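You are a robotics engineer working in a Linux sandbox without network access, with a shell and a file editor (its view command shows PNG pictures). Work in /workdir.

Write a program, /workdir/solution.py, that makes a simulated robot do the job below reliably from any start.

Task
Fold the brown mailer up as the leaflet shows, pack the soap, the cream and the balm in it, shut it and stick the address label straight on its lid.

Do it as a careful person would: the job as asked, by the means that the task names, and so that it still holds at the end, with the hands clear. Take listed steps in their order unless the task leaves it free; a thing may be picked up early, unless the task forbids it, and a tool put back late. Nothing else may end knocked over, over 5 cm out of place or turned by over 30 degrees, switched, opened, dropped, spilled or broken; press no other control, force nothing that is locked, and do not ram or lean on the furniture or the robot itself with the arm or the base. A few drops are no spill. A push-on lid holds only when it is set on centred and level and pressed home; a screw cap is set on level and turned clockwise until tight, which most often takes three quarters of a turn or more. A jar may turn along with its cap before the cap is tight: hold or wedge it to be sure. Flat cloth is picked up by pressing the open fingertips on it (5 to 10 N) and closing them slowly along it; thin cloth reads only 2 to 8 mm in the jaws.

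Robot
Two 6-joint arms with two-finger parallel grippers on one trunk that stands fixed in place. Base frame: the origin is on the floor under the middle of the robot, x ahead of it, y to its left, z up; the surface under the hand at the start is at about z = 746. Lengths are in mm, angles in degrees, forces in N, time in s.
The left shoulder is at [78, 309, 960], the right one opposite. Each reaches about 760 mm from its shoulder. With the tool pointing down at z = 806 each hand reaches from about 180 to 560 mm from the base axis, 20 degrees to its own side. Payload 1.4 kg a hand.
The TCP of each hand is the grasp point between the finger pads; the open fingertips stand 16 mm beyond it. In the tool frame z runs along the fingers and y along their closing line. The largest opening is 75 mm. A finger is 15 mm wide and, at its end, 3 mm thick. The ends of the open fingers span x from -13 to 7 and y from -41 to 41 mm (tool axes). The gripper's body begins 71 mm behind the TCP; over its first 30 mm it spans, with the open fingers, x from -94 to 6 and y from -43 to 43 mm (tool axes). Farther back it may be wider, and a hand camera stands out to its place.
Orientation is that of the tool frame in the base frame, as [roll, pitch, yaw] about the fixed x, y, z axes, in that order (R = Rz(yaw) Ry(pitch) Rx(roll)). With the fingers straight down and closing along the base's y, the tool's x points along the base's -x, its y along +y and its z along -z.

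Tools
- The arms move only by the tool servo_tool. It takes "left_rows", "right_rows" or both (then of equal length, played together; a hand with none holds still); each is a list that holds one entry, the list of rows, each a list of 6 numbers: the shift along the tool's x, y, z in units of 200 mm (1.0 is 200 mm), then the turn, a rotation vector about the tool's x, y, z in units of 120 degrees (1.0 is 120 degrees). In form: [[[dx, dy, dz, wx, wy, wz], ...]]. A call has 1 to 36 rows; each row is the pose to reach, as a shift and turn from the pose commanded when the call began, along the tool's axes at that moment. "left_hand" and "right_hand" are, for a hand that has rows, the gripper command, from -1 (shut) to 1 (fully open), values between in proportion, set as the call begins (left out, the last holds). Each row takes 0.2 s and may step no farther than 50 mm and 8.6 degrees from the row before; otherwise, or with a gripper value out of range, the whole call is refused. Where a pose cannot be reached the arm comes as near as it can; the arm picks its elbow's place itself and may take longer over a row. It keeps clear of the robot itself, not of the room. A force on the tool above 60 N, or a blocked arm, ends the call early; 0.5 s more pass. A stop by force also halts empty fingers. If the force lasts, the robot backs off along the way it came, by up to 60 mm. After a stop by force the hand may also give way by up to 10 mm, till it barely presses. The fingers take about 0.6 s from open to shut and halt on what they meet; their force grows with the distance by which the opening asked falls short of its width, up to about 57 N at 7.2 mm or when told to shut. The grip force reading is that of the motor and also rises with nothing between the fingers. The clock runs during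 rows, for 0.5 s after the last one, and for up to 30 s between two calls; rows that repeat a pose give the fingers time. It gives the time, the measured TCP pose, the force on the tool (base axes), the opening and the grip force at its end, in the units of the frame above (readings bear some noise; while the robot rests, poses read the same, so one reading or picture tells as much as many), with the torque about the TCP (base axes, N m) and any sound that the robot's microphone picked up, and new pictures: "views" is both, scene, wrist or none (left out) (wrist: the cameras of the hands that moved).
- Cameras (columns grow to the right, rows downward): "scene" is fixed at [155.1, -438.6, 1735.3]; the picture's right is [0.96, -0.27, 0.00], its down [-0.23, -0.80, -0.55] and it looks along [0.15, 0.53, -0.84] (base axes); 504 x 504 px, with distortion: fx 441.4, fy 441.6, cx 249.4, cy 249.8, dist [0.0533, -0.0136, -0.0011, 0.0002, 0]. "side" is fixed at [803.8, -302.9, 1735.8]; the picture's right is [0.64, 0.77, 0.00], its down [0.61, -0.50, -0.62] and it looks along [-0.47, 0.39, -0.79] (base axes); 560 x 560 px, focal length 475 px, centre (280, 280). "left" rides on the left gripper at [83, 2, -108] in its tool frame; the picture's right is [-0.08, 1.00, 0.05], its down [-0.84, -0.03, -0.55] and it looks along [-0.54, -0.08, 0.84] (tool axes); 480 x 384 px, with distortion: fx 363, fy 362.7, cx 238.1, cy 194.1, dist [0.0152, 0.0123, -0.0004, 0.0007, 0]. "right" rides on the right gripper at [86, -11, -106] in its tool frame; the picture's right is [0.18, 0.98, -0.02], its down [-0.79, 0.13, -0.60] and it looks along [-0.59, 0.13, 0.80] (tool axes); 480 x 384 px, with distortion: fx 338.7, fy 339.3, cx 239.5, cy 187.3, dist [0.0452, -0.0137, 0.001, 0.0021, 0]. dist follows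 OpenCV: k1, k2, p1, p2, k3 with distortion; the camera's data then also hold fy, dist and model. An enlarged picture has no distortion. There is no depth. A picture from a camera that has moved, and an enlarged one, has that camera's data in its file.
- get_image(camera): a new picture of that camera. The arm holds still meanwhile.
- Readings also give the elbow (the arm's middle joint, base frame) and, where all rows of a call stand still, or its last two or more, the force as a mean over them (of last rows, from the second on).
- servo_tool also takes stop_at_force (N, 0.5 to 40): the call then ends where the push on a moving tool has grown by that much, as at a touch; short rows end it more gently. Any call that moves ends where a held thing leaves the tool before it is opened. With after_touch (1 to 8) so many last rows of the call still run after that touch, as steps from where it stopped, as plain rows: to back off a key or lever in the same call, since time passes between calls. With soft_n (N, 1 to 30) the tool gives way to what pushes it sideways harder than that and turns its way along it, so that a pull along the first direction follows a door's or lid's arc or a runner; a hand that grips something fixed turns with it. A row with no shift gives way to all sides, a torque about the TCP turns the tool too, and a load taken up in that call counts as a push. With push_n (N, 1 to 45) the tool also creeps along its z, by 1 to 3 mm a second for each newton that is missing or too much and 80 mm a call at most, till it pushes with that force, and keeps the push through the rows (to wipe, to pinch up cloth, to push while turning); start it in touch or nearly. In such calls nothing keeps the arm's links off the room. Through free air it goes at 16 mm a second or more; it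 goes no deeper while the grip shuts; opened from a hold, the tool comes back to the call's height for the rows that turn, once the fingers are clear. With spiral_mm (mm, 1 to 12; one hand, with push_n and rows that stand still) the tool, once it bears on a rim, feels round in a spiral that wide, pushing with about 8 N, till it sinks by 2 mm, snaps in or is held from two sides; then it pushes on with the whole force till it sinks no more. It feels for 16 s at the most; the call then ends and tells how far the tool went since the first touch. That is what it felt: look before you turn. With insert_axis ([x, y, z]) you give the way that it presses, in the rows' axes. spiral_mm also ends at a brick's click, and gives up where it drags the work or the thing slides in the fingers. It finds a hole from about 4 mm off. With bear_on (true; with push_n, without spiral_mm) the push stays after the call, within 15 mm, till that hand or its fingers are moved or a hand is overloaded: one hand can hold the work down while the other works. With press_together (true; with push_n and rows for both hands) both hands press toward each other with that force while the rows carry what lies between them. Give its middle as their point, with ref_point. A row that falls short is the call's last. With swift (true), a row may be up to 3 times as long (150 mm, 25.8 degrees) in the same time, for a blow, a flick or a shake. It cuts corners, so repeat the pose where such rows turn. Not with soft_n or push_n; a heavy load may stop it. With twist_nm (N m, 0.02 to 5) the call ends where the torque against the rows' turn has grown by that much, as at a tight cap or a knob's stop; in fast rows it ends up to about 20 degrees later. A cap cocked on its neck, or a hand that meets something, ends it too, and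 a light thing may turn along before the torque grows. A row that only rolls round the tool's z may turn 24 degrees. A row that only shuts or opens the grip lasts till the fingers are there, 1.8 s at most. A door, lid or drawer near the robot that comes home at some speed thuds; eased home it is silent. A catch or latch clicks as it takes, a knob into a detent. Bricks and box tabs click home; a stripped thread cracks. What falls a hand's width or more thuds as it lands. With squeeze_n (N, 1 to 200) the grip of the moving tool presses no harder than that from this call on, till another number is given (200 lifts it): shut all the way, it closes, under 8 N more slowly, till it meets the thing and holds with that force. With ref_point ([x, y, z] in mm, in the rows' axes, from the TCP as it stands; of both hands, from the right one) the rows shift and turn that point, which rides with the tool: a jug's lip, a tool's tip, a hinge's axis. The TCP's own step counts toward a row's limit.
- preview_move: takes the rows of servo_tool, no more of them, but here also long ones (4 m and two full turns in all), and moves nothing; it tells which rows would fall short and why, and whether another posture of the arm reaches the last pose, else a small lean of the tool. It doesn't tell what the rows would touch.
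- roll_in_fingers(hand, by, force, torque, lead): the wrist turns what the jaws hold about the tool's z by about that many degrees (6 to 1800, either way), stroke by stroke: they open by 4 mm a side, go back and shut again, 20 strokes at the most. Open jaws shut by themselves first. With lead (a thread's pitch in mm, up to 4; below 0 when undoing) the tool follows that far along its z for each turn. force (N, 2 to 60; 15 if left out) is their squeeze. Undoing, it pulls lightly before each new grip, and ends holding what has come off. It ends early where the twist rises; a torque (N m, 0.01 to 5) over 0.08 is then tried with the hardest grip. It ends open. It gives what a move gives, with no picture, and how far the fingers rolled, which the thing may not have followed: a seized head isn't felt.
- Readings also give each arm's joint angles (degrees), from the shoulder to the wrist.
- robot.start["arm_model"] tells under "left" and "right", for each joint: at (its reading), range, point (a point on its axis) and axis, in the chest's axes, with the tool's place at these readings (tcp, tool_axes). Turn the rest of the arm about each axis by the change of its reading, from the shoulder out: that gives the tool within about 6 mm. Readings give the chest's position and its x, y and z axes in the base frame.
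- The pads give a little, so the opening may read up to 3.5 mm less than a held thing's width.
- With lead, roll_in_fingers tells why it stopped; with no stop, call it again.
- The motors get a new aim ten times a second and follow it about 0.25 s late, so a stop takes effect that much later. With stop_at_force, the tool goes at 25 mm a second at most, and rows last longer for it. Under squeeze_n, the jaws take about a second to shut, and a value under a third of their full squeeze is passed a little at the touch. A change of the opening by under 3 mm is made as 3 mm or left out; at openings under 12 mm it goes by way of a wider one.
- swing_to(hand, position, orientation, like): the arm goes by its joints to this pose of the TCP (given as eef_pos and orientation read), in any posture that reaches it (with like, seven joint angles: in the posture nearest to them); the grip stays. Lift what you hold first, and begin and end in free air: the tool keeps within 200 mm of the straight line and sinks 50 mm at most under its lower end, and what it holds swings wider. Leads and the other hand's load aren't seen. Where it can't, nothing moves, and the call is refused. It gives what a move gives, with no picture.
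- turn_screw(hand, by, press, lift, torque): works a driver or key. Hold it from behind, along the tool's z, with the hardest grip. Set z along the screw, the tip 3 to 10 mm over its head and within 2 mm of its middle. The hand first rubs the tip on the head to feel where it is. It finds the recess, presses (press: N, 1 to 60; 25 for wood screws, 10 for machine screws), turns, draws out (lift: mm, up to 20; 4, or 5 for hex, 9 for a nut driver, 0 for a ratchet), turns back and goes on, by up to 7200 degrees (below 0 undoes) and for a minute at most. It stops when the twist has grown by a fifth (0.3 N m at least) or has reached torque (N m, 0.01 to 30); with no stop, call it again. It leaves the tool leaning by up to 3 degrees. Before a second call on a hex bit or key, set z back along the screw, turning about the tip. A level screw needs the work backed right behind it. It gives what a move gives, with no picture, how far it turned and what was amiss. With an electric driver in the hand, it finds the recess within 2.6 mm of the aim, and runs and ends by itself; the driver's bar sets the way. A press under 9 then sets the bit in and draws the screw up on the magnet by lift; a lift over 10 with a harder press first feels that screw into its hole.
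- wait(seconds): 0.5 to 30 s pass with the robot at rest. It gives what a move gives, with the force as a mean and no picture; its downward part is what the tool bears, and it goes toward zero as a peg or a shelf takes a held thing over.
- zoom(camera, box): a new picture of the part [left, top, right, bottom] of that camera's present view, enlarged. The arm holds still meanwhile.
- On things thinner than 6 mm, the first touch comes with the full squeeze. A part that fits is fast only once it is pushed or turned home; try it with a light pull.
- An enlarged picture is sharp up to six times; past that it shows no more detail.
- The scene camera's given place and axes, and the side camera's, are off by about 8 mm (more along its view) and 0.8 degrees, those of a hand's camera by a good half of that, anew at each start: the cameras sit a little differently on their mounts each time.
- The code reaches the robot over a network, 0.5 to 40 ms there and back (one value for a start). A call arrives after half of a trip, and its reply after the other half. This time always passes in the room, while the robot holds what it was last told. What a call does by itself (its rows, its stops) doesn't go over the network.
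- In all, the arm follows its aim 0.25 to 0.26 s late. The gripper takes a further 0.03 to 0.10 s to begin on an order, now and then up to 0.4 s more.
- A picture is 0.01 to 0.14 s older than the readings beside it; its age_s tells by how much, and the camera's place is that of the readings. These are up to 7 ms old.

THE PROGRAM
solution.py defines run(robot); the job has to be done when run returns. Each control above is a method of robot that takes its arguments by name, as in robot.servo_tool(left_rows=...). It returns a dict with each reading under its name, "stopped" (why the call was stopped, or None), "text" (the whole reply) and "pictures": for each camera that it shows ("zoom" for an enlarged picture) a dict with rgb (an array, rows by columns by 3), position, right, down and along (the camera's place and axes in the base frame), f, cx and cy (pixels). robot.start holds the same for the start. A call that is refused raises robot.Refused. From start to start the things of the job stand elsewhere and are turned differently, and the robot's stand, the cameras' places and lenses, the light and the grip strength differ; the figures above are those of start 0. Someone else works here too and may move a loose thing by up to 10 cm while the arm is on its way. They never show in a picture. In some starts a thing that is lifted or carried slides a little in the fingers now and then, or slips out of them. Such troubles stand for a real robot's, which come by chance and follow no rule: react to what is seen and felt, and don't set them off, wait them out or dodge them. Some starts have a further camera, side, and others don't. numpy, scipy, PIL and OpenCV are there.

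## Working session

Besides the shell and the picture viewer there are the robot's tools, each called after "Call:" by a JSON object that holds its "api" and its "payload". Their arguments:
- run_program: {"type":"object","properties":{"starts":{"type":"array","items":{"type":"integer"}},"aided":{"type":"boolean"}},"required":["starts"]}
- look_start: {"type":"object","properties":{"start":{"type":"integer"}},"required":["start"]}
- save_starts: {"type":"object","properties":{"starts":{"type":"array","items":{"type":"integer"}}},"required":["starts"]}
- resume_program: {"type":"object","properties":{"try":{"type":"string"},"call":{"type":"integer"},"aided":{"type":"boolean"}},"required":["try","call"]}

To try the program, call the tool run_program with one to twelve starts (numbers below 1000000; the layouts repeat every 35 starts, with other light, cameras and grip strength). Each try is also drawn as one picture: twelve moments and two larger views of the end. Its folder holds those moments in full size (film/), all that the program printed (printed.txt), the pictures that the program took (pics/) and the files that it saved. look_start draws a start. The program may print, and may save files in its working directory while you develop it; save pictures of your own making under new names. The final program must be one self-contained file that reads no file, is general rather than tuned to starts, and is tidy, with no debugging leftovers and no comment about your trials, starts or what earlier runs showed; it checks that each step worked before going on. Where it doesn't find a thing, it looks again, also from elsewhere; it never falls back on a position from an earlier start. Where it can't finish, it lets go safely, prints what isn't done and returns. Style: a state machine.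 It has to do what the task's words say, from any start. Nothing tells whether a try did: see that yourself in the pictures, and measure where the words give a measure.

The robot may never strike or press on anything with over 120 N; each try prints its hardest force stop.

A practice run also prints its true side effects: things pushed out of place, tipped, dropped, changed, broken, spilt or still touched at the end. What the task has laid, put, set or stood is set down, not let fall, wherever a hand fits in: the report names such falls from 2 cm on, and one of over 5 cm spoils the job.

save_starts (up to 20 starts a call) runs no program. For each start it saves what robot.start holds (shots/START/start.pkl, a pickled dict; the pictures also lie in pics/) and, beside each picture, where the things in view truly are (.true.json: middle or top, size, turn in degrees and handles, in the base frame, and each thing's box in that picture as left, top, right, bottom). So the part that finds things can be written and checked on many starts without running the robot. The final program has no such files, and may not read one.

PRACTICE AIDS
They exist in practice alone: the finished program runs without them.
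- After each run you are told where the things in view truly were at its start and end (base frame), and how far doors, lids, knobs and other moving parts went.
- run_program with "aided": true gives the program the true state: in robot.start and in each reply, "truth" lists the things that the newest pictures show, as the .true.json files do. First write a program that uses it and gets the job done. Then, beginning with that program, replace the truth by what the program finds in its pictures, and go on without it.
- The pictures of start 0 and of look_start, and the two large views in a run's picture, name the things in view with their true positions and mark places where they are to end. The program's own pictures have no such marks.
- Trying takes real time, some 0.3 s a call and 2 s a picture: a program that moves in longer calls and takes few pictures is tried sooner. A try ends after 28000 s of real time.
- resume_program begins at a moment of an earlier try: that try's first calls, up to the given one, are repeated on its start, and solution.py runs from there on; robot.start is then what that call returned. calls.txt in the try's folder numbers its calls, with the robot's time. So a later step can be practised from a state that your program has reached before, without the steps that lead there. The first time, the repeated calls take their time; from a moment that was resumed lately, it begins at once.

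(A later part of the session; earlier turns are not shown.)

Call:
{"api": "run_program", "payload": {"starts": [117,206,210], "aided": true}}

```text
start 117: the program ran to its end; ended at 308 s after 155 calls; force stops 0; side effects: order balm broken; picture: runs/096_start117/film.png
truly, at the start (base frame, mm): brown mailer middle [456.0, -34.0, 748.0], turned -69.0 degrees; soap middle [529.0, 409.0, 762.0], turned 45.0 degrees; brown mailer inside top [459.0, -32.0, 749.0], turned -69.0 degrees; cream middle [531.0, 306.0, 761.0], turned 13.0 degrees; balm middle [562.0, 228.0, 762.0], turned 23.0 degrees; address label middle [506.0, -427.0, 822.0], turned -80.0 degrees; brown mailer front wall middle [374.0, -65.0, 748.0], turned to 0.0 degrees (shut 90.0, open 0.0); brown mailer right front ear middle [417.0, -176.0, 748.0], turned to -0.0 degrees (shut 90.0, open 0.0); brown mailer left front ear middle [332.0, 48.0, 748.0], turned to -0.0 degrees (shut 90.0, open 0.0); brown mailer right outer wall middle [501.0, -155.0, 748.0], turned to -0.0 degrees (shut 90.0, open 0.0); brown mailer right wall top middle [514.0, -188.0, 748.0], turned to 0.0 degrees (shut 90.0, open 0.0); brown mailer left outer wall middle [410.0, 88.0, 748.0], turned to -0.0 degrees (shut 90.0, open 0.0); brown mailer right inner wall middle [526.0, -220.0, 748.0], turned to 0.0 degrees (shut 90.0, open 0.0); brown mailer back wall middle [538.0, -3.0, 748.0], turned to -0.0 degrees (shut 90.0, open 0.0); brown mailer left wall top middle [397.0, 121.0, 748.0], turned to 0.0 degrees (shut 90.0, open 0.0); brown mailer right back ear middle [579.0, -115.0, 748.0], turned to 0.0 degrees (shut 90.0, open 0.0)
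truly, at the end (base frame, mm): brown mailer middle [456.0, -34.0, 748.0], turned -69.0 degrees; soap middle [530.0, 410.0, 762.0], turned 45.0 degrees; brown mailer inside top [459.0, -32.0, 749.0], turned -69.0 degrees; cream middle [531.0, 307.0, 761.0], turned 13.0 degrees; balm middle [565.0, 231.0, 762.0], turned 23.0 degrees; address label middle [506.0, -427.0, 822.0], turned -80.0 degrees; order board middle [556.0, 325.0, 749.0], turned 10.0 degrees; brown mailer left lid wing middle [580.0, 131.0, 748.0], turned to 0.0 degrees (shut 90.0, open 0.0); brown mailer left back ear middle [494.0, 109.0, 748.0], turned to 0.0 degrees (shut 90.0, open 0.0); brown mailer left inner wall middle [385.0, 153.0, 748.0], turned to 0.0 degrees (shut 90.0, open 0.0); brown mailer left wall top middle [397.0, 121.0, 748.0], turned to 0.0 degrees (shut 90.0, open 0.0); brown mailer left outer wall middle [410.0, 88.0, 748.0], turned to -0.0 degrees (shut 90.0, open 0.0); brown mailer lid middle [619.0, 28.0, 748.0], turned to -0.0 degrees (shut 90.0, open 0.0); brown mailer tuck flap middle [696.0, 57.0, 748.0], turned to -0.0 degrees (shut 90.0, open 0.0); brown mailer back wall middle [538.0, -3.0, 748.0], turned to -0.0 degrees (shut 90.0, open 0.0); brown mailer left front ear middle [332.0, 48.0, 748.0], turned to -0.0 degrees (shut 90.0, open 0.0)
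truly, parts that move: brown mailer front wall turns from 90 (shut) to 0 (open) degrees: 0 at the start, 0 to 0 on the way, 0 at the end; brown mailer right front ear turns from 90 (shut) to 0 (open) degrees: -0 at the start, -0 to -0 on the way, -0 at the end; brown mailer left front ear turns from 90 (shut) to 0 (open) degrees: -0 at the start, -0 to -0 on the way, -0 at the end; brown mailer right outer wall turns from 90 (shut) to 0 (open) degrees: -0 at the start, -0 to -0 on the way, -0 at the end; brown mailer right wall top turns from 90 (shut) to 0 (open) degrees: 0 at the start, 0 to 0 on the way, 0 at the end; brown mailer left outer wall turns from 90 (shut) to 0 (open) degrees: -0 at the start, -0 to -0 on the way, -0 at the end; brown mailer right inner wall turns from 90 (shut) to 0 (open) degrees: 0 at the start, 0 to 0 on the way, 0 at the end; brown mailer back wall turns from 90 (shut) to 0 (open) degrees: -0 at the start, -0 to -0 on the way, -0 at the end

start 206: the program ran to its end; ended at 302 s after 155 calls; force stops 0; side effects: none; picture: runs/096_start206/film.png
truly, at the start (base frame, mm): brown mailer middle [376.0, -38.0, 746.0], turned -91.0 degrees; soap middle [579.0, 367.0, 759.0], turned -118.0 degrees; brown mailer inside top [380.0, -38.0, 747.0], turned -91.0 degrees; cream middle [484.0, 358.0, 760.0], turned 49.0 degrees; balm middle [420.0, 368.0, 759.0], turned -140.0 degrees; address label middle [374.0, -398.0, 819.0], turned -81.0 degrees; brown mailer front wall middle [289.0, -37.0, 746.0], turned to 0.0 degrees (shut 90.0, open 0.0); brown mailer right front ear middle [288.0, -157.0, 746.0], turned to -0.0 degrees (shut 90.0, open 0.0); brown mailer right outer wall middle [375.0, -168.0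, 746.0], turned to -0.0 degrees (shut 90.0, open 0.0); brown mailer left front ear middle [291.0, 83.0, 746.0], turned to -0.0 degrees (shut 90.0, open 0.0); brown mailer right wall top middle [374.0, -203.0, 746.0], turned to 0.0 degrees (shut 90.0, open 0.0); brown mailer right inner wall middle [374.0, -237.0, 746.0], turned to 0.0 degrees (shut 90.0, open 0.0); brown mailer back wall middle [465.0, -39.0, 746.0], turned to -0.0 degrees (shut 90.0, open 0.0); brown mailer left outer wall middle [378.0, 92.0, 746.0], turned to -0.0 degrees (shut 90.0, open 0.0); brown mailer right back ear middle [462.0, -159.0, 746.0], turned to 0.0 degrees (shut 90.0, open 0.0); brown mailer left wall top middle [378.0, 127.0, 746.0], turned to 0.0 degrees (shut 90.0, open 0.0)
truly, at the end (base frame, mm): brown mailer middle [376.0, -38.0, 746.0], turned -91.0 degrees; soap middle [580.0, 369.0, 759.0], turned -119.0 degrees; brown mailer inside top [380.0, -38.0, 747.0], turned -91.0 degrees; cream middle [484.0, 363.0, 760.0], turned 49.0 degrees; balm middle [419.0, 376.0, 759.0], turned -140.0 degrees; address label middle [374.0, -398.0, 819.0], turned -81.0 degrees; order board middle [484.0, 383.0, 747.0], turned -88.0 degrees; brown mailer left inner wall middle [379.0, 161.0, 746.0], turned to 0.0 degrees (shut 90.0, open 0.0); label feeder middle [399.0, -394.0, 782.0], turned -81.0 degrees; brown mailer left wall top middle [378.0, 127.0, 746.0], turned to 0.0 degrees (shut 90.0, open 0.0); teal t-shirt middle [297.0, -599.0, 781.0], its own corners (two of the hem, then the upper outer ends) [[291.0, -678.0, 746.0], [284.0, -605.0, 746.0], [393.0, -556.0, 745.0], [210.0, -647.0, 745.0]], the middle of its top edge [315.0, -516.0, 749.0], 19% lying open; brown mailer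 left back ear middle [464.0, 81.0, 746.0], turned to 0.0 degrees (shut 90.0, open 0.0); brown mailer left outer wall middle [378.0, 92.0, 746.0], turned to -0.0 degrees (shut 90.0, open 0.0); brown mailer left lid wing middle [553.0, 70.0, 746.0], turned to 0.0 degrees (shut 90.0, open 0.0); brown mailer right inner wall middle [374.0, -237.0, 746.0], turned to 0.0 degrees (shut 90.0, open 0.0); brown mailer left front ear middle [291.0, 83.0, 746.0], turned to -0.0 degrees (shut 90.0, open 0.0)
truly, parts that move: brown mailer front wall turns from 90 (shut) to 0 (open) degrees: 0 at the start, 0 to 0 on the way, 0 at the end; brown mailer right front ear turns from 90 (shut) to 0 (open) degrees: -0 at the start, -0 to -0 on the way, -0 at the end; brown mailer right outer wall turns from 90 (shut) to 0 (open) degrees: -0 at the start, -0 to -0 on the way, -0 at the end; brown mailer left front ear turns from 90 (shut) to 0 (open) degrees: -0 at the start, -0 to -0 on the way, -0 at the end; brown mailer right wall top turns from 90 (shut) to 0 (open) degrees: 0 at the start, 0 to 0 on the way, 0 at the end; brown mailer right inner wall turns from 90 (shut) to 0 (open) degrees: 0 at the start, 0 to 0 on the way, 0 at the end; brown mailer back wall turns from 90 (shut) to 0 (open) degrees: -0 at the start, -0 to -0 on the way, -0 at the end; brown mailer left outer wall turns from 90 (shut) to 0 (open) degrees: -0 at the start, -0 to -0 on the way, -0 at the end

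start 210: the program ran to its end; ended at 320 s after 165 calls; force stops 0; side effects: order balm broken; picture: runs/096_start210/film.png
truly, at the start (base frame, mm): brown mailer middle [387.0, 97.0, 747.0], turned -80.0 degrees; soap middle [457.0, 540.0, 761.0], turned -94.0 degrees; brown mailer inside top [391.0, 98.0, 748.0], turned -80.0 degrees; cream middle [343.0, 519.0, 761.0], turned -121.0 degrees; balm middle [268.0, 531.0, 761.0], turned -90.0 degrees; address label middle [344.0, -276.0, 821.0], turned -88.0 degrees; label feeder middle [370.0, -275.0, 783.0], turned -88.0 degrees; teal t-shirt middle [353.0, -516.0, 782.0], its own corners (two of the hem, then the upper outer ends) [[357.0, -595.0, 747.0], [341.0, -522.0, 747.0], [442.0, -460.0, 747.0], [274.0, -575.0, 747.0]], the middle of its top edge [360.0, -431.0, 750.0], 19% lying open; brown mailer left inner wall middle [351.0, 293.0, 747.0], turned to 0.0 degrees (shut 90.0, open 0.0); brown mailer left wall top middle [357.0, 260.0, 747.0], turned to 0.0 degrees (shut 90.0, open 0.0); brown mailer left front ear middle [280.0, 200.0, 747.0], turned to -0.0 degrees (shut 90.0, open 0.0); brown mailer left outer wall middle [364.0, 225.0, 747.0], turned to -0.0 degrees (shut 90.0, open 0.0); washcloth middle [559.0, -463.0, 767.0], its own corners [[551.0, -512.0, 748.0], [616.0, -420.0, 748.0], [523.0, -445.0, 785.0], [470.0, -539.0, 748.0]], 28% lying open; brown mailer left back ear middle [451.0, 231.0, 747.0], turned to 0.0 degrees (shut 90.0, open 0.0); brown mailer right inner wall middle [422.0, -98.0, 747.0], turned to 0.0 degrees (shut 90.0, open 0.0); order board middle [351.0, 542.0, 749.0], turned -92.0 degrees
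truly, at the end (base frame, mm): brown mailer middle [387.0, 97.0, 747.0], turned -80.0 degrees; soap middle [457.0, 540.0, 761.0], turned -94.0 degrees; brown mailer inside top [391.0, 98.0, 748.0], turned -80.0 degrees; cream middle [341.0, 522.0, 761.0], turned -121.0 degrees; balm middle [267.0, 536.0, 761.0], turned -90.0 degrees; address label middle [344.0, -276.0, 821.0], turned -88.0 degrees; order board middle [350.0, 542.0, 749.0], turned -92.0 degrees; left drawer of the table middle [328.0, 381.0, 651.0], slid to 40.7 (shut 0.0, open 310.0); brown mailer left inner wall middle [351.0, 293.0, 747.0], turned to 0.0 degrees (shut 90.0, open 0.0); teal t-shirt middle [353.0, -516.0, 782.0], its own corners (two of the hem, then the upper outer ends) [[357.0, -595.0, 747.0], [341.0, -522.0, 747.0], [442.0, -460.0, 747.0], [274.0, -575.0, 747.0]], the middle of its top edge [360.0, -431.0, 750.0], 19% lying open; brown mailer left wall top middle [357.0, 260.0, 747.0], turned to 0.0 degrees (shut 90.0, open 0.0); label feeder middle [370.0, -275.0, 783.0], turned -88.0 degrees; brown mailer left outer wall middle [364.0, 225.0, 747.0], turned to -0.0 degrees (shut 90.0, open 0.0); brown mailer left back ear middle [451.0, 231.0, 747.0], turned to 0.0 degrees (shut 90.0, open 0.0); brown mailer left front ear middle [280.0, 200.0, 747.0], turned to -0.0 degrees (shut 90.0, open 0.0); brown mailer left lid wing middle [539.0, 237.0, 747.0], turned to 0.0 degrees (shut 90.0, open 0.0)
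truly, parts that move: brown mailer left inner wall turns from 90 (shut) to 0 (open) degrees: 0 at the start, 0 to 0 on the way, 0 at the end; brown mailer left wall top turns from 90 (shut) to 0 (open) degrees: 0 at the start, 0 to 0 on the way, 0 at the end; brown mailer left front ear turns from 90 (shut) to 0 (open) degrees: -0 at the start, -0 to -0 on the way, -0 at the end; brown mailer left outer wall turns from 90 (shut) to 0 (open) degrees: -0 at the start, -0 to -0 on the way, -0 at the end; brown mailer left back ear turns from 90 (shut) to 0 (open) degrees: 0 at the start, 0 to 0 on the way, 0 at the end; brown mailer right inner wall turns from 90 (shut) to 0 (open) degrees: 0 at the start, 0 to 0 on the way, 0 at the end; left drawer of the table slides from 0 (shut) to 310 (open) mm: 40.7 at the start, 40.7 to 40.7 on the way, 40.7 at the end; brown mailer right front ear turns from 90 (shut) to 0 (open) degrees: -0 at the start, -0 to -0 on the way, -0 at the end
```

```bash
cd /workdir && for d in runs/096_*; do echo $d; grep -E "(cream|balm) (good|bad|w )" $d/notes.txt | cut -c1-330; done
```

```text
runs/096_start117
[80 113s] balm w 22.8
[112 202s] balm good 14.4:34.9/4 F14>22.4/6 18.5:38.9/4 F14>26.4/0 16.5:36.7/3 F15>23.3/0 17.3:37.7/4 F16>21.9/5 14.9:35.4/3 F15>21.2/11 13.8:34.3/3crack F15>19.6/4 18.7:36.7/4 F15>19.9/1 12.1:30.3/6 F14>19.7/2
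[120 216s] cream w 31.1
[152 304s] cream good 14.1:43.2/5 F15>30.3/5 19.1:47.8/4 F15>29.6/8 16.2:45.2/5 F16>29.4/5 17.2:45.9/4 F16>29.6/12 15.3:44.0/4 F16>28.6/6 13.3:41.8/2 F15>29.1/3 17.7:46.8/5 F14>29.9/0 12.9:41.7/4 F15>28.9/5
runs/096_start206
[80 111s] balm w 23.2
[112 199s] balm good 14.1:35.0/4 F16>22.8/9 18.6:39.4/3 F15>23.3/2 16.2:37.1/4 F17>22.2/11 16.9:37.8/3 F15>22.4/6 15.1:36.0/4 F14>22.7/2 13.4:34.3/4 F15>21.8/6 17.5:36.0/4 F15>21.6/12 12.3:33.4/4 F15>21.5/11
[120 211s] cream w 31.9
[152 298s] cream good 13.5:43.0/3 F15>30.7/6 18.7:48.2/4 F15>30.5/9 16.5:43.4/4 F16>30.8/5 17.9:46.6/3 F15>31.1/6 15.0:44.3/2 F16>29.6/17 13.3:40.6/4 F15>29.2/11 17.9:47.4/4 F14>30.8/0 12.9:42.2/3 F15>28.1/10
runs/096_start210
[90 129s] balm w 22.1
[122 215s] balm good 14.6:34.2/3 F12>21.8/5 18.6:35.5/2 F13>21.4/12 15.9:35.6/3 F13>25.2/0 16.9:36.5/3 F14>21.2/5 15.0:30.9/3 F13>21.4/3 13.3:29.2/3 F12>18.6/18crack 18.1:34.8/3 F12>18.2/13 12.9:28.9/3 F12>17.6/4
[130 228s] cream w 28.7
[162 315s] cream good 14.6:41.0/3 F13>27.9/3 19.1:45.4/3 F13>27.6/8 16.5:42.8/3 F12>27.7/8 17.7:44.1/3 F14>28.2/3 15.2:41.6/4 F13>27.3/10 13.5:39.8/3 F13>27.6/7 17.7:43.9/2 F16>28.3/4 12.4:38.6/3 F13>27.2/9
```

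```bash
cd /workdir && python3 - <<'E'
s=open('exp/squeeze3.py').read()
i=s.index("        low=shifted"); j=s.index("        plain(hand,w0,3")
s=s[:i]+'''        low=shifted(arm.goal,-4*EZ); home=arm.goal
        for sq,P0 in ((7,12),(7,8),(5,9),(3,7),(1,5)):
            out=[]; job.rig.play({hand:[home]*2},{hand:w+24},squeeze_n=200)
            job.shove(hand,[low]*4,[-k*EZ for k in (2,P0,P0,P0)],30); P=P0; a=arm.opening; out.append('%.1f'%a)
            for i in range(16):
                t=DEV['clock']
                job.rig.play({hand:[low]*2},{hand:0} if i==0 else None,{hand:[-P*EZ]},**({'squeeze_n':sq} if i==0 else {})); out.append('P%.1f(%.0f):'%(P,arm.force[2])+R())
                if arm.opening<w+0.4 and a-arm.opening<0.3: break
                if a-arm.opening<1.0: P-=0.7
                a=arm.opening
            job.shove(hand,[low,low,home,home],[-k*EZ for k in (P/2,0,0,0)],30)
            note(DEV['nm'],'good',sq,*out,'>'+R())
'''+s[j:]
open('exp/squeeze3.py','w').write(s)
E
python3 tools/build.py exp/squeeze3.py && OMP_NUM_THREADS=1 timeout 200 python3 tools/mock.py 12 2>&1 | tail -3 | cut -c1-200
```

```text
[147 170s] !! {'sound': 'click, click'}
[149 173s] wall 1 cpu 2 mem 129
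```

Call:
{"api": "run_program", "payload": {"starts": [206,210], "aided": true}}

```text
start 206: the program ran to its end; ended at 277 s after 189 calls; force stops 0; side effects: order cream broken; order balm broken; picture: runs/097_start206/film.png
truly, at the start (base frame, mm): brown mailer middle [376.0, -38.0, 746.0], turned -91.0 degrees; soap middle [579.0, 367.0, 759.0], turned -118.0 degrees; brown mailer inside top [380.0, -38.0, 747.0], turned -91.0 degrees; cream middle [484.0, 358.0, 760.0], turned 49.0 degrees; balm middle [420.0, 368.0, 759.0], turned -140.0 degrees; address label middle [374.0, -398.0, 819.0], turned -81.0 degrees; brown mailer front wall middle [289.0, -37.0, 746.0], turned to 0.0 degrees (shut 90.0, open 0.0); brown mailer right front ear middle [288.0, -157.0, 746.0], turned to -0.0 degrees (shut 90.0, open 0.0); brown mailer right outer wall middle [375.0, -168.0, 746.0], turned to -0.0 degrees (shut 90.0, open 0.0); brown mailer left front ear middle [291.0, 83.0, 746.0], turned to -0.0 degrees (shut 90.0, open 0.0); brown mailer right wall top middle [374.0, -203.0, 746.0], turned to 0.0 degrees (shut 90.0, open 0.0); brown mailer right inner wall middle [374.0, -237.0, 746.0], turned to 0.0 degrees (shut 90.0, open 0.0); brown mailer back wall middle [465.0, -39.0, 746.0], turned to -0.0 degrees (shut 90.0, open 0.0); brown mailer left outer wall middle [378.0, 92.0, 746.0], turned to -0.0 degrees (shut 90.0, open 0.0); brown mailer right back ear middle [462.0, -159.0, 746.0], turned to 0.0 degrees (shut 90.0, open 0.0); brown mailer left wall top middle [378.0, 127.0, 746.0], turned to 0.0 degrees (shut 90.0, open 0.0)
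truly, at the end (base frame, mm): brown mailer middle [376.0, -38.0, 746.0], turned -91.0 degrees; soap middle [580.0, 369.0, 759.0], turned -118.0 degrees; brown mailer inside top [380.0, -38.0, 747.0], turned -91.0 degrees; cream middle [484.0, 358.0, 760.0], turned 49.0 degrees; balm middle [416.0, 370.0, 759.0], turned -139.0 degrees; address label middle [374.0, -398.0, 819.0], turned -81.0 degrees; order board middle [485.0, 382.0, 747.0], turned -88.0 degrees; brown mailer left inner wall middle [379.0, 161.0, 746.0], turned to 0.0 degrees (shut 90.0, open 0.0); label feeder middle [399.0, -394.0, 782.0], turned -81.0 degrees; brown mailer left wall top middle [378.0, 127.0, 746.0], turned to 0.0 degrees (shut 90.0, open 0.0); teal t-shirt middle [297.0, -599.0, 781.0], its own corners (two of the hem, then the upper outer ends) [[291.0, -678.0, 746.0], [284.0, -605.0, 746.0], [393.0, -556.0, 745.0], [210.0, -647.0, 745.0]], the middle of its top edge [315.0, -516.0, 749.0], 19% lying open; brown mailer left back ear middle [464.0, 81.0, 746.0], turned to 0.0 degrees (shut 90.0, open 0.0); brown mailer left outer wall middle [378.0, 92.0, 746.0], turned to -0.0 degrees (shut 90.0, open 0.0); brown mailer left lid wing middle [553.0, 70.0, 746.0], turned to 0.0 degrees (shut 90.0, open 0.0); brown mailer right inner wall middle [374.0, -237.0, 746.0], turned to 0.0 degrees (shut 90.0, open 0.0); brown mailer left front ear middle [291.0, 83.0, 746.0], turned to -0.0 degrees (shut 90.0, open 0.0)
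truly, parts that move: brown mailer front wall turns from 90 (shut) to 0 (open) degrees: 0 at the start, 0 to 0 on the way, 0 at the end; brown mailer right front ear turns from 90 (shut) to 0 (open) degrees: -0 at the start, -0 to -0 on the way, -0 at the end; brown mailer right outer wall turns from 90 (shut) to 0 (open) degrees: -0 at the start, -0 to -0 on the way, -0 at the end; brown mailer left front ear turns from 90 (shut) to 0 (open) degrees: -0 at the start, -0 to -0 on the way, -0 at the end; brown mailer right wall top turns from 90 (shut) to 0 (open) degrees: 0 at the start, 0 to 0 on the way, 0 at the end; brown mailer right inner wall turns from 90 (shut) to 0 (open) degrees: 0 at the start, 0 to 0 on the way, 0 at the end; brown mailer back wall turns from 90 (shut) to 0 (open) degrees: -0 at the start, -0 to -0 on the way, -0 at the end; brown mailer left outer wall turns from 90 (shut) to 0 (open) degrees: -0 at the start, -0 to -0 on the way, -0 at the end

start 210: the program ran to its end; ended at 244 s after 163 calls; force stops 0; side effects: order balm broken; picture: runs/097_start210/film.png
truly, at the start (base frame, mm): brown mailer middle [387.0, 97.0, 747.0], turned -80.0 degrees; soap middle [457.0, 540.0, 761.0], turned -94.0 degrees; brown mailer inside top [391.0, 98.0, 748.0], turned -80.0 degrees; cream middle [343.0, 519.0, 761.0], turned -121.0 degrees; balm middle [268.0, 531.0, 761.0], turned -90.0 degrees; address label middle [344.0, -276.0, 821.0], turned -88.0 degrees; label feeder middle [370.0, -275.0, 783.0], turned -88.0 degrees; teal t-shirt middle [353.0, -516.0, 782.0], its own corners (two of the hem, then the upper outer ends) [[357.0, -595.0, 747.0], [341.0, -522.0, 747.0], [442.0, -460.0, 747.0],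 [274.0, -575.0, 747.0]], the middle of its top edge [360.0, -431.0, 750.0], 19% lying open; brown mailer left inner wall middle [351.0, 293.0, 747.0], turned to 0.0 degrees (shut 90.0, open 0.0); brown mailer left wall top middle [357.0, 260.0, 747.0], turned to 0.0 degrees (shut 90.0, open 0.0); brown mailer left front ear middle [280.0, 200.0, 747.0], turned to -0.0 degrees (shut 90.0, open 0.0); brown mailer left outer wall middle [364.0, 225.0, 747.0], turned to -0.0 degrees (shut 90.0, open 0.0); washcloth middle [559.0, -463.0, 767.0], its own corners [[551.0, -512.0, 748.0], [616.0, -420.0, 748.0], [523.0, -445.0, 785.0], [470.0, -539.0, 748.0]], 28% lying open; brown mailer left back ear middle [451.0, 231.0, 747.0], turned to 0.0 degrees (shut 90.0, open 0.0); brown mailer right inner wall middle [422.0, -98.0, 747.0], turned to 0.0 degrees (shut 90.0, open 0.0); order board middle [351.0, 542.0, 749.0], turned -92.0 degrees
truly, at the end (base frame, mm): brown mailer middle [387.0, 97.0, 747.0], turned -80.0 degrees; soap middle [457.0, 540.0, 761.0], turned -94.0 degrees; brown mailer inside top [391.0, 98.0, 748.0], turned -80.0 degrees; cream middle [343.0, 524.0, 761.0], turned -121.0 degrees; balm middle [267.0, 544.0, 761.0], turned -90.0 degrees; address label middle [344.0, -276.0, 821.0], turned -88.0 degrees; order board middle [350.0, 542.0, 749.0], turned -92.0 degrees; left drawer of the table middle [328.0, 381.0, 651.0], slid to 40.7 (shut 0.0, open 310.0); brown mailer left inner wall middle [351.0, 293.0, 747.0], turned to 0.0 degrees (shut 90.0, open 0.0); teal t-shirt middle [353.0, -516.0, 782.0], its own corners (two of the hem, then the upper outer ends) [[357.0, -595.0, 747.0], [341.0, -522.0, 747.0], [442.0, -460.0, 747.0], [274.0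, -575.0, 747.0]], the middle of its top edge [360.0, -431.0, 750.0], 19% lying open; brown mailer left wall top middle [357.0, 260.0, 747.0], turned to 0.0 degrees (shut 90.0, open 0.0); label feeder middle [370.0, -275.0, 783.0], turned -88.0 degrees; brown mailer left outer wall middle [364.0, 225.0, 747.0], turned to -0.0 degrees (shut 90.0, open 0.0); brown mailer left back ear middle [451.0, 231.0, 747.0], turned to 0.0 degrees (shut 90.0, open 0.0); brown mailer left front ear middle [280.0, 200.0, 747.0], turned to -0.0 degrees (shut 90.0, open 0.0); brown mailer left lid wing middle [539.0, 237.0, 747.0], turned to 0.0 degrees (shut 90.0, open 0.0)
truly, parts that move: brown mailer left inner wall turns from 90 (shut) to 0 (open) degrees: 0 at the start, 0 to 0 on the way, 0 at the end; brown mailer left wall top turns from 90 (shut) to 0 (open) degrees: 0 at the start, 0 to 0 on the way, 0 at the end; brown mailer left front ear turns from 90 (shut) to 0 (open) degrees: -0 at the start, -0 to -0 on the way, -0 at the end; brown mailer left outer wall turns from 90 (shut) to 0 (open) degrees: -0 at the start, -0 to -0 on the way, -0 at the end; brown mailer left back ear turns from 90 (shut) to 0 (open) degrees: 0 at the start, 0 to 0 on the way, 0 at the end; brown mailer right inner wall turns from 90 (shut) to 0 (open) degrees: 0 at the start, 0 to 0 on the way, 0 at the end; left drawer of the table slides from 0 (shut) to 310 (open) mm: 40.7 at the start, 40.7 to 40.7 on the way, 40.7 at the end; brown mailer right front ear turns from 90 (shut) to 0 (open) degrees: -0 at the start, -0 to -0 on the way, -0 at the end
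```

```bash
cd /workdir && for d in runs/097_*; do echo $d; grep -E "(cream|balm) (good|bad|w )" $d/notes.txt | sed 's/^\[[^]]*\] //; s/P//g' | cut -c1-330; done
```

```text
runs/097_start206
balm w 23.1
balm good 7 47.4 12.0(15):43.0/5 12.0(15):43.0/4 11.3(15):43.0/5 10.6(15):43.0/4 9.9(14):43.0/4 9.2(12):32.2/4 9.2(11):23.2/5 9.2(11):23.2/5 >23.0/4
balm good 7 47.0 8.0(9):22.3/10 8.0(9):22.3/10 >22.3/10
balm good 5 47.2 9.0(12):37.2/3 9.0(12):37.2/3 8.3(12):37.1/3 7.6(10):23.4/2 7.6(10):20.6/6 7.6(10):20.6/5 >20.6/5
balm good 3 47.6 7.0(10):39.7/3 7.0(10):39.7/2 6.3(10):39.7/2 5.6(9):39.7/3 4.9(7):39.6/2 4.2(6):39.5/2 3.5(7):39.5/2 2.8(2):25.1/0 2.8(4):19.6/6crack 2.8(4):19.6/5 >19.6/6
balm good 1 47.5 5.0(7):44.8/1 5.0(7):44.8/1 4.3(8):44.8/1 3.6(8):44.8/2 2.9(5):44.8/1 2.2(4):44.8/1 1.5(4):44.8/1 0.8(4):38.8/1 0.8(3):38.8/1 0.1(3):38.8/1 -0.6(2):38.8/1 -1.3(1):26.5/0 -1.3(1):19.3/10 -1.3(0):19.1/4 >19.1/4
cream w 32.0
cream good 7 56.2 12.0(13):31.4/5 12.0(13):31.4/4 >27.7/19
cream good 7 56.3 8.0(10):27.5/9crack 8.0(11):27.5/9 >27.4/9
cream good 5 56.3 9.0(10):45.4/3 9.0(11):45.4/4 8.3(11):45.4/3 7.6(10):45.4/3 6.9(10):32.2/2 6.9(10):27.7/6 6.9(10):27.7/6 >27.7/6
cream good 3 55.6 7.0(9):53.0/2 7.0(9):53.0/2 6.3(8):53.0/2 5.6(8):52.9/2 4.9(7):38.2/2 4.9(5):32.5/2 4.9(7):28.8/2 4.9(7):28.8/2 >27.8/5
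cream good 1 55.7 5.0(6):50.0/2 5.0(6):50.0/2 4.3(7):50.0/2 3.6(6):50.0/1 2.9(4):49.9/1 2.2(5):49.9/1 1.5(3):31.9/0 1.5(4):26.8/2 1.5(4):27.4/5 >27.4/5
runs/097_start210
balm w 22.1
balm good 7 45.5 12.0(11):21.6/8 12.0(11):21.6/8 >21.6/8
balm good 7 45.6 8.0(7):21.7/7 8.0(7):21.7/7 >21.7/7
balm good 5 45.6 9.0(9):19.6/2 9.0(9):19.8/3 >19.8/4
balm good 3 45.8 7.0(7):18.5/5crack 7.0(7):18.5/5 >18.6/6
balm good 1 45.5 5.0(4):39.6/1 5.0(4):39.6/1 4.3(5):39.6/0 3.6(2):39.6/1 2.9(4):23.9/1 2.9(2):18.7/4 2.9(3):18.7/4 >18.7/4
cream w 28.7
cream good 7 52.6 12.0(12):27.3/10 12.0(11):27.3/9 >27.3/9
cream good 7 52.1 8.0(9):27.3/9 8.0(10):27.3/10 >27.2/9
cream good 5 52.1 9.0(9):27.4/8 9.0(9):27.4/8 >27.4/8
cream good 3 52.3 7.0(8):43.2/2 7.0(8):43.2/2 6.3(6):36.7/2 6.3(7):36.7/2 5.6(6):27.9/4 5.6(6):27.8/4 >27.8/4
cream good 1 52.8 5.0(5):49.9/1 5.0(5):49.9/1 4.3(4):45.9/0 4.3(4):45.9/1 3.6(6):45.9/1 2.9(1):27.9/5 2.9(3):27.8/4 >27.8/4
```

```bash
cd /workdir && for d in runs/07[5-7]_*; do echo $d; grep -E "squeeze|course|cream|balm" $d/notes.txt | grep -v "found\|CHECK" | sed 's/^\[[^]]*\] //' | cut -c1-260; done;  grep -hE "\] (cream|balm) \[" runs/078_start1{43,68}/notes.txt | cut -c1-400
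```

```text
runs/075_start117
gripped cream l at [317.7 150.4  11.7] err [ 2.   0.1 -0.3] F [ 1.  -0.1  0.6] w 26.20 TRUE 
gripped balm l at [286.6  71.2   8.5] err [ 0.1  0.3 -3.5] F [ 0.3 -0.3 -0.2] w 22.30 TRUE 
runs/076_start117
course 49.00 28.6/6 28.6/6 28.6/6 28.6/6 28.6/6 26.4/7crack
squeeze 4 26.4/6 25.8/7 26.5/4 26.4/3 25.7/7 26.4/4 26.2/4
squeeze 7 25.5/8 25.7/6 24.8/8 19.2/5 19.2/6 18.9/6 18.9/6
squeeze 10 18.4/11 18.4/12 18.5/8 18.4/12 18.4/11 18.5/8 18.4/11
course 42.20 21.6/9 21.6/8 21.6/8 21.6/9 21.6/9 21.6/8
squeeze 4 22.1/3 21.8/8 22.1/3 21.9/4 18.7/4crack 17.5/6 16.8/4
squeeze 7 16.7/10 16.5/11 16.7/7 16.7/6 16.3/5 16.0/5 16.0/6
squeeze 10 15.3/10 15.5/7 15.3/11 15.1/13 15.5/8 15.3/10 15.1/14
runs/077_start117
cream [102.0, 31.0, 17.0] (open 0.4) 31.5:0.0 31.1:0.4(up0 t0 0.4) 30.8:-0.4 30.4:-0.5crack
balm [73.0, 23.0, 18.0] (open 0.4) 24.0:-0.2 23.6:0.2 23.3:-0.3 22.9:0.2 22.6:-1.0 22.2:0.4(up0 t0 0.4) 21.9:0.0 21.5:0.3(up25 t0 0.3) 21.2:0.6 20.8:1.0 20.5:-1.5crack
runs/077_start140
cream [94.0, 29.0, 18.0] (open 0.4) 29.5:-0.1 29.1:0.3(up0 t0 0.3) 28.8:-0.3 28.4:0.4(up26 t0 0.4) 28.1:0.2 27.7:-0.3 27.4:-0.3crack
balm [71.0, 22.0, 19.0] (open -0.1) 23.3:0.4(up0 t0 0.4) 22.9:0.1 22.6:0.4(up0 t0 0.4) 22.2:0.1 21.9:0.6(up0 t0 0.4) 21.5:0.6(up26 t0 0.6) 21.2:0.7 20.8:0.1crack
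runs/077_start143
cream [102.0, 31.0, 18.0] (open -0.2) 30.5:-0.8 30.2:1.7(up22 t0 1.7) 29.8:2.1 29.5:2.4 29.1:2.8 28.8:2.8 28.4:3.2 28.1:3.5 27.7:3.9 27.4:4.2 27.0:4.6 26.7:4.9 26.3:5.3 26.0:5.3 25.6:5.7 25.3:6.0 24.9:6.4 24.6:6.5 24.2:6.9 23.9:7.2 23.5:7.6 23.2:7.6
balm [75.0, 24.0, 18.0] (open 0.3) 24.3:-0.3 23.9:0.1 23.6:0.4(up0 t0 0.4) 23.2:3.0(up0 t0 -0.0) 22.9:1.1(up0 t0 0.6) 22.5:2.9(up0 t0 -0.1) 22.2:2.9(up0 t0 0.5) 21.8:3.3(up0 t0 0.1) 21.5:0.4(up0 t0 0.4) 21.1:-0.3 20.8:0.0 20.4:0.1 20.1:0.4(up0 t0 0.4) 19.7:-0.
runs/077_start160
cream [104.0, 32.0, 18.0] (open -0.2) 31.7:0.5(up0 t0 0.5) 31.4:-0.4 31.0:0.2 30.7:-0.5 30.3:-0.1 30.0:0.2 29.6:-0.5 29.3:-0.2 28.9:0.2 28.6:-0.4 28.2:-0.0 27.9:0.3(up0 t0 0.3) 27.5:0.3(up0 t0 0.3) 27.2:-0.3 26.8:-0.2 26.5:0.1 26.1:0.3(up0 t0 0.3) 25.8:-0.5 25
balm [71.0, 22.0, 19.0] (open -0.2) 23.3:0.4(up0 t0 0.4) 22.9:-0.3 22.6:0.0 22.2:0.4(up0 t0 0.4) 21.9:0.2 21.5:0.6(up23 t0 0.6) 21.2:0.9 20.8:1.1 20.5:1.1 20.1:1.5 19.8:1.8 19.4:2.0 19.1:2.2 18.7:2.6 18.4:2.7 18.0:3.1 17.7:3.4 17.3:3.8 17.0:4.1 16.6:4.4 16.3:4
runs/077_start162
cream [96.0, 29.0, 17.0] (open -0.1) 28.9:0.5(up0 t0 0.5) 28.6:0.0 28.2:0.4(up0 t0 0.4) 27.9:0.1 27.5:0.5(up0 t0 0.4) 27.2:2.9(up0 t0 0.4) 26.8:-0.2 26.5:0.1 26.1:0.5(up0 t0 0.5) 25.8:0.0 25.4:1.1(up0 t0 0.5) 25.1:-0.5 24.7:-0.1 24.4:0.2 24.0:0.5(up0 t0 -0.3) 
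balm [73.0, 23.0, 17.0] (open -0.2) 23.9:0.3(up0 t0 0.3) 23.6:-0.4 23.2:-0.0 22.9:0.3(up0 t0 0.3) 22.5:-0.1 22.2:0.3(up0 t0 0.2) 21.8:-0.2 21.5:0.1 21.1:-0.4 20.8:0.1 20.4:0.5(up0 t0 0.5) 20.1:-0.1 19.7:0.5(up0 t0 0.5) 19.4:0.6(up0 t0 -0.2) 19.0:1.3(up0 t0 0.3
runs/077_start168
cream [91.0, 28.0, 19.0] (open -0.1) 26.6:0.1 26.3:0.4(up0 t0 0.4) 25.9:-0.5 25.6:-0.2 25.2:0.2 24.9:-0.3 24.5:0.1 24.2:0.4(up0 t0 0.4) 23.8:-0.3 23.5:0.0 23.1:0.4(up0 t0 0.4) 22.8:-0.4 22.4:-0.0 22.1:0.3(up0 t0 0.3) 21.7:-0.1 21.4:0.2 21.0:-0.5 20.7:-0.2 20.3
balm [71.0, 22.0, 17.0] (open 0.1) 22.3:-0.2 21.9:0.2 21.6:0.3(up28 t0 0.3) 21.2:0.7 20.9:1.0 20.5:1.4 20.2:1.4 19.8:1.8 19.5:2.1 19.1:2.2 18.8:2.5 18.4:2.9 18.1:3.0 17.7:3.4 17.4:2.0 17.0:2.4 16.7:2.5 16.3:2.9 16.0:3.2 15.6:2.8crack
[133 189s] cream [102.0, 31.0, 18.0] z7.9 f1 1.8s 31.3 31.3 up5 f2 1.6s 31.3 31.3 up3 f3 1.2s 31.6 31.6 up2 31.3 31.3 31.3 31.3 31.3 31.3 31.3 31.3 31.6 31.3 31.6 31.3 3:31.3 4:31.3 5:31.3 6:31.3 7:31.3 8:31.3 10:31.3 12:31.1 15:30.8 20:30.8 30:30.5 50:30.2
[190 268s] balm [75.0, 24.0, 18.0] z4.6 f1 2.0s 23.5 23.5 up9 f2 1.8s 23.2 23.2 up13 f3 1.9s 23.2 23.2 up11 23.5 23.5 23.2 23.5 23.5 23.5 23.5 23.2 23.2 23.2 23.2 23.2 3:23.5 4:23.5 5:23.5 6:23.5 7:23.5 8:23.5 10:23.5 12:23.2 15:23.2 20:23.0 30:22.7 50:22.4
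[133 197s] cream [91.0, 28.0, 19.0] z6.2 f1 2.6s 27.3 27.3 up9 f2 1.7s 27.3 27.3 up5 f3 1.9s 27.3 27.3 up7 27.3 27.3 27.3 27.3 27.3 27.8 27.3 27.3 27.3 27.3 27.3 27.8 3:27.8 4:27.3 5:27.3 6:27.3 7:27.3 8:27.3 10:27.3 12:27.0 15:26.7 20:26.5 30:26.2 50:23.2
[190 275s] balm [71.0, 22.0, 17.0] z6.4 f1 2.0s 22.1 22.1 up8 f2 1.1s 21.9 21.9 up14 f3 1.7s 21.9 21.9 up11 21.9 21.9 22.1 21.9 21.9 21.9 21.9 21.9 21.9 21.9 21.9 21.9 3:21.9 4:21.9 5:21.9 6:21.9 7:21.9 8:21.9 10:21.9 12:21.6 15:21.3 20:21.3 30:21.1 50:19.2
```

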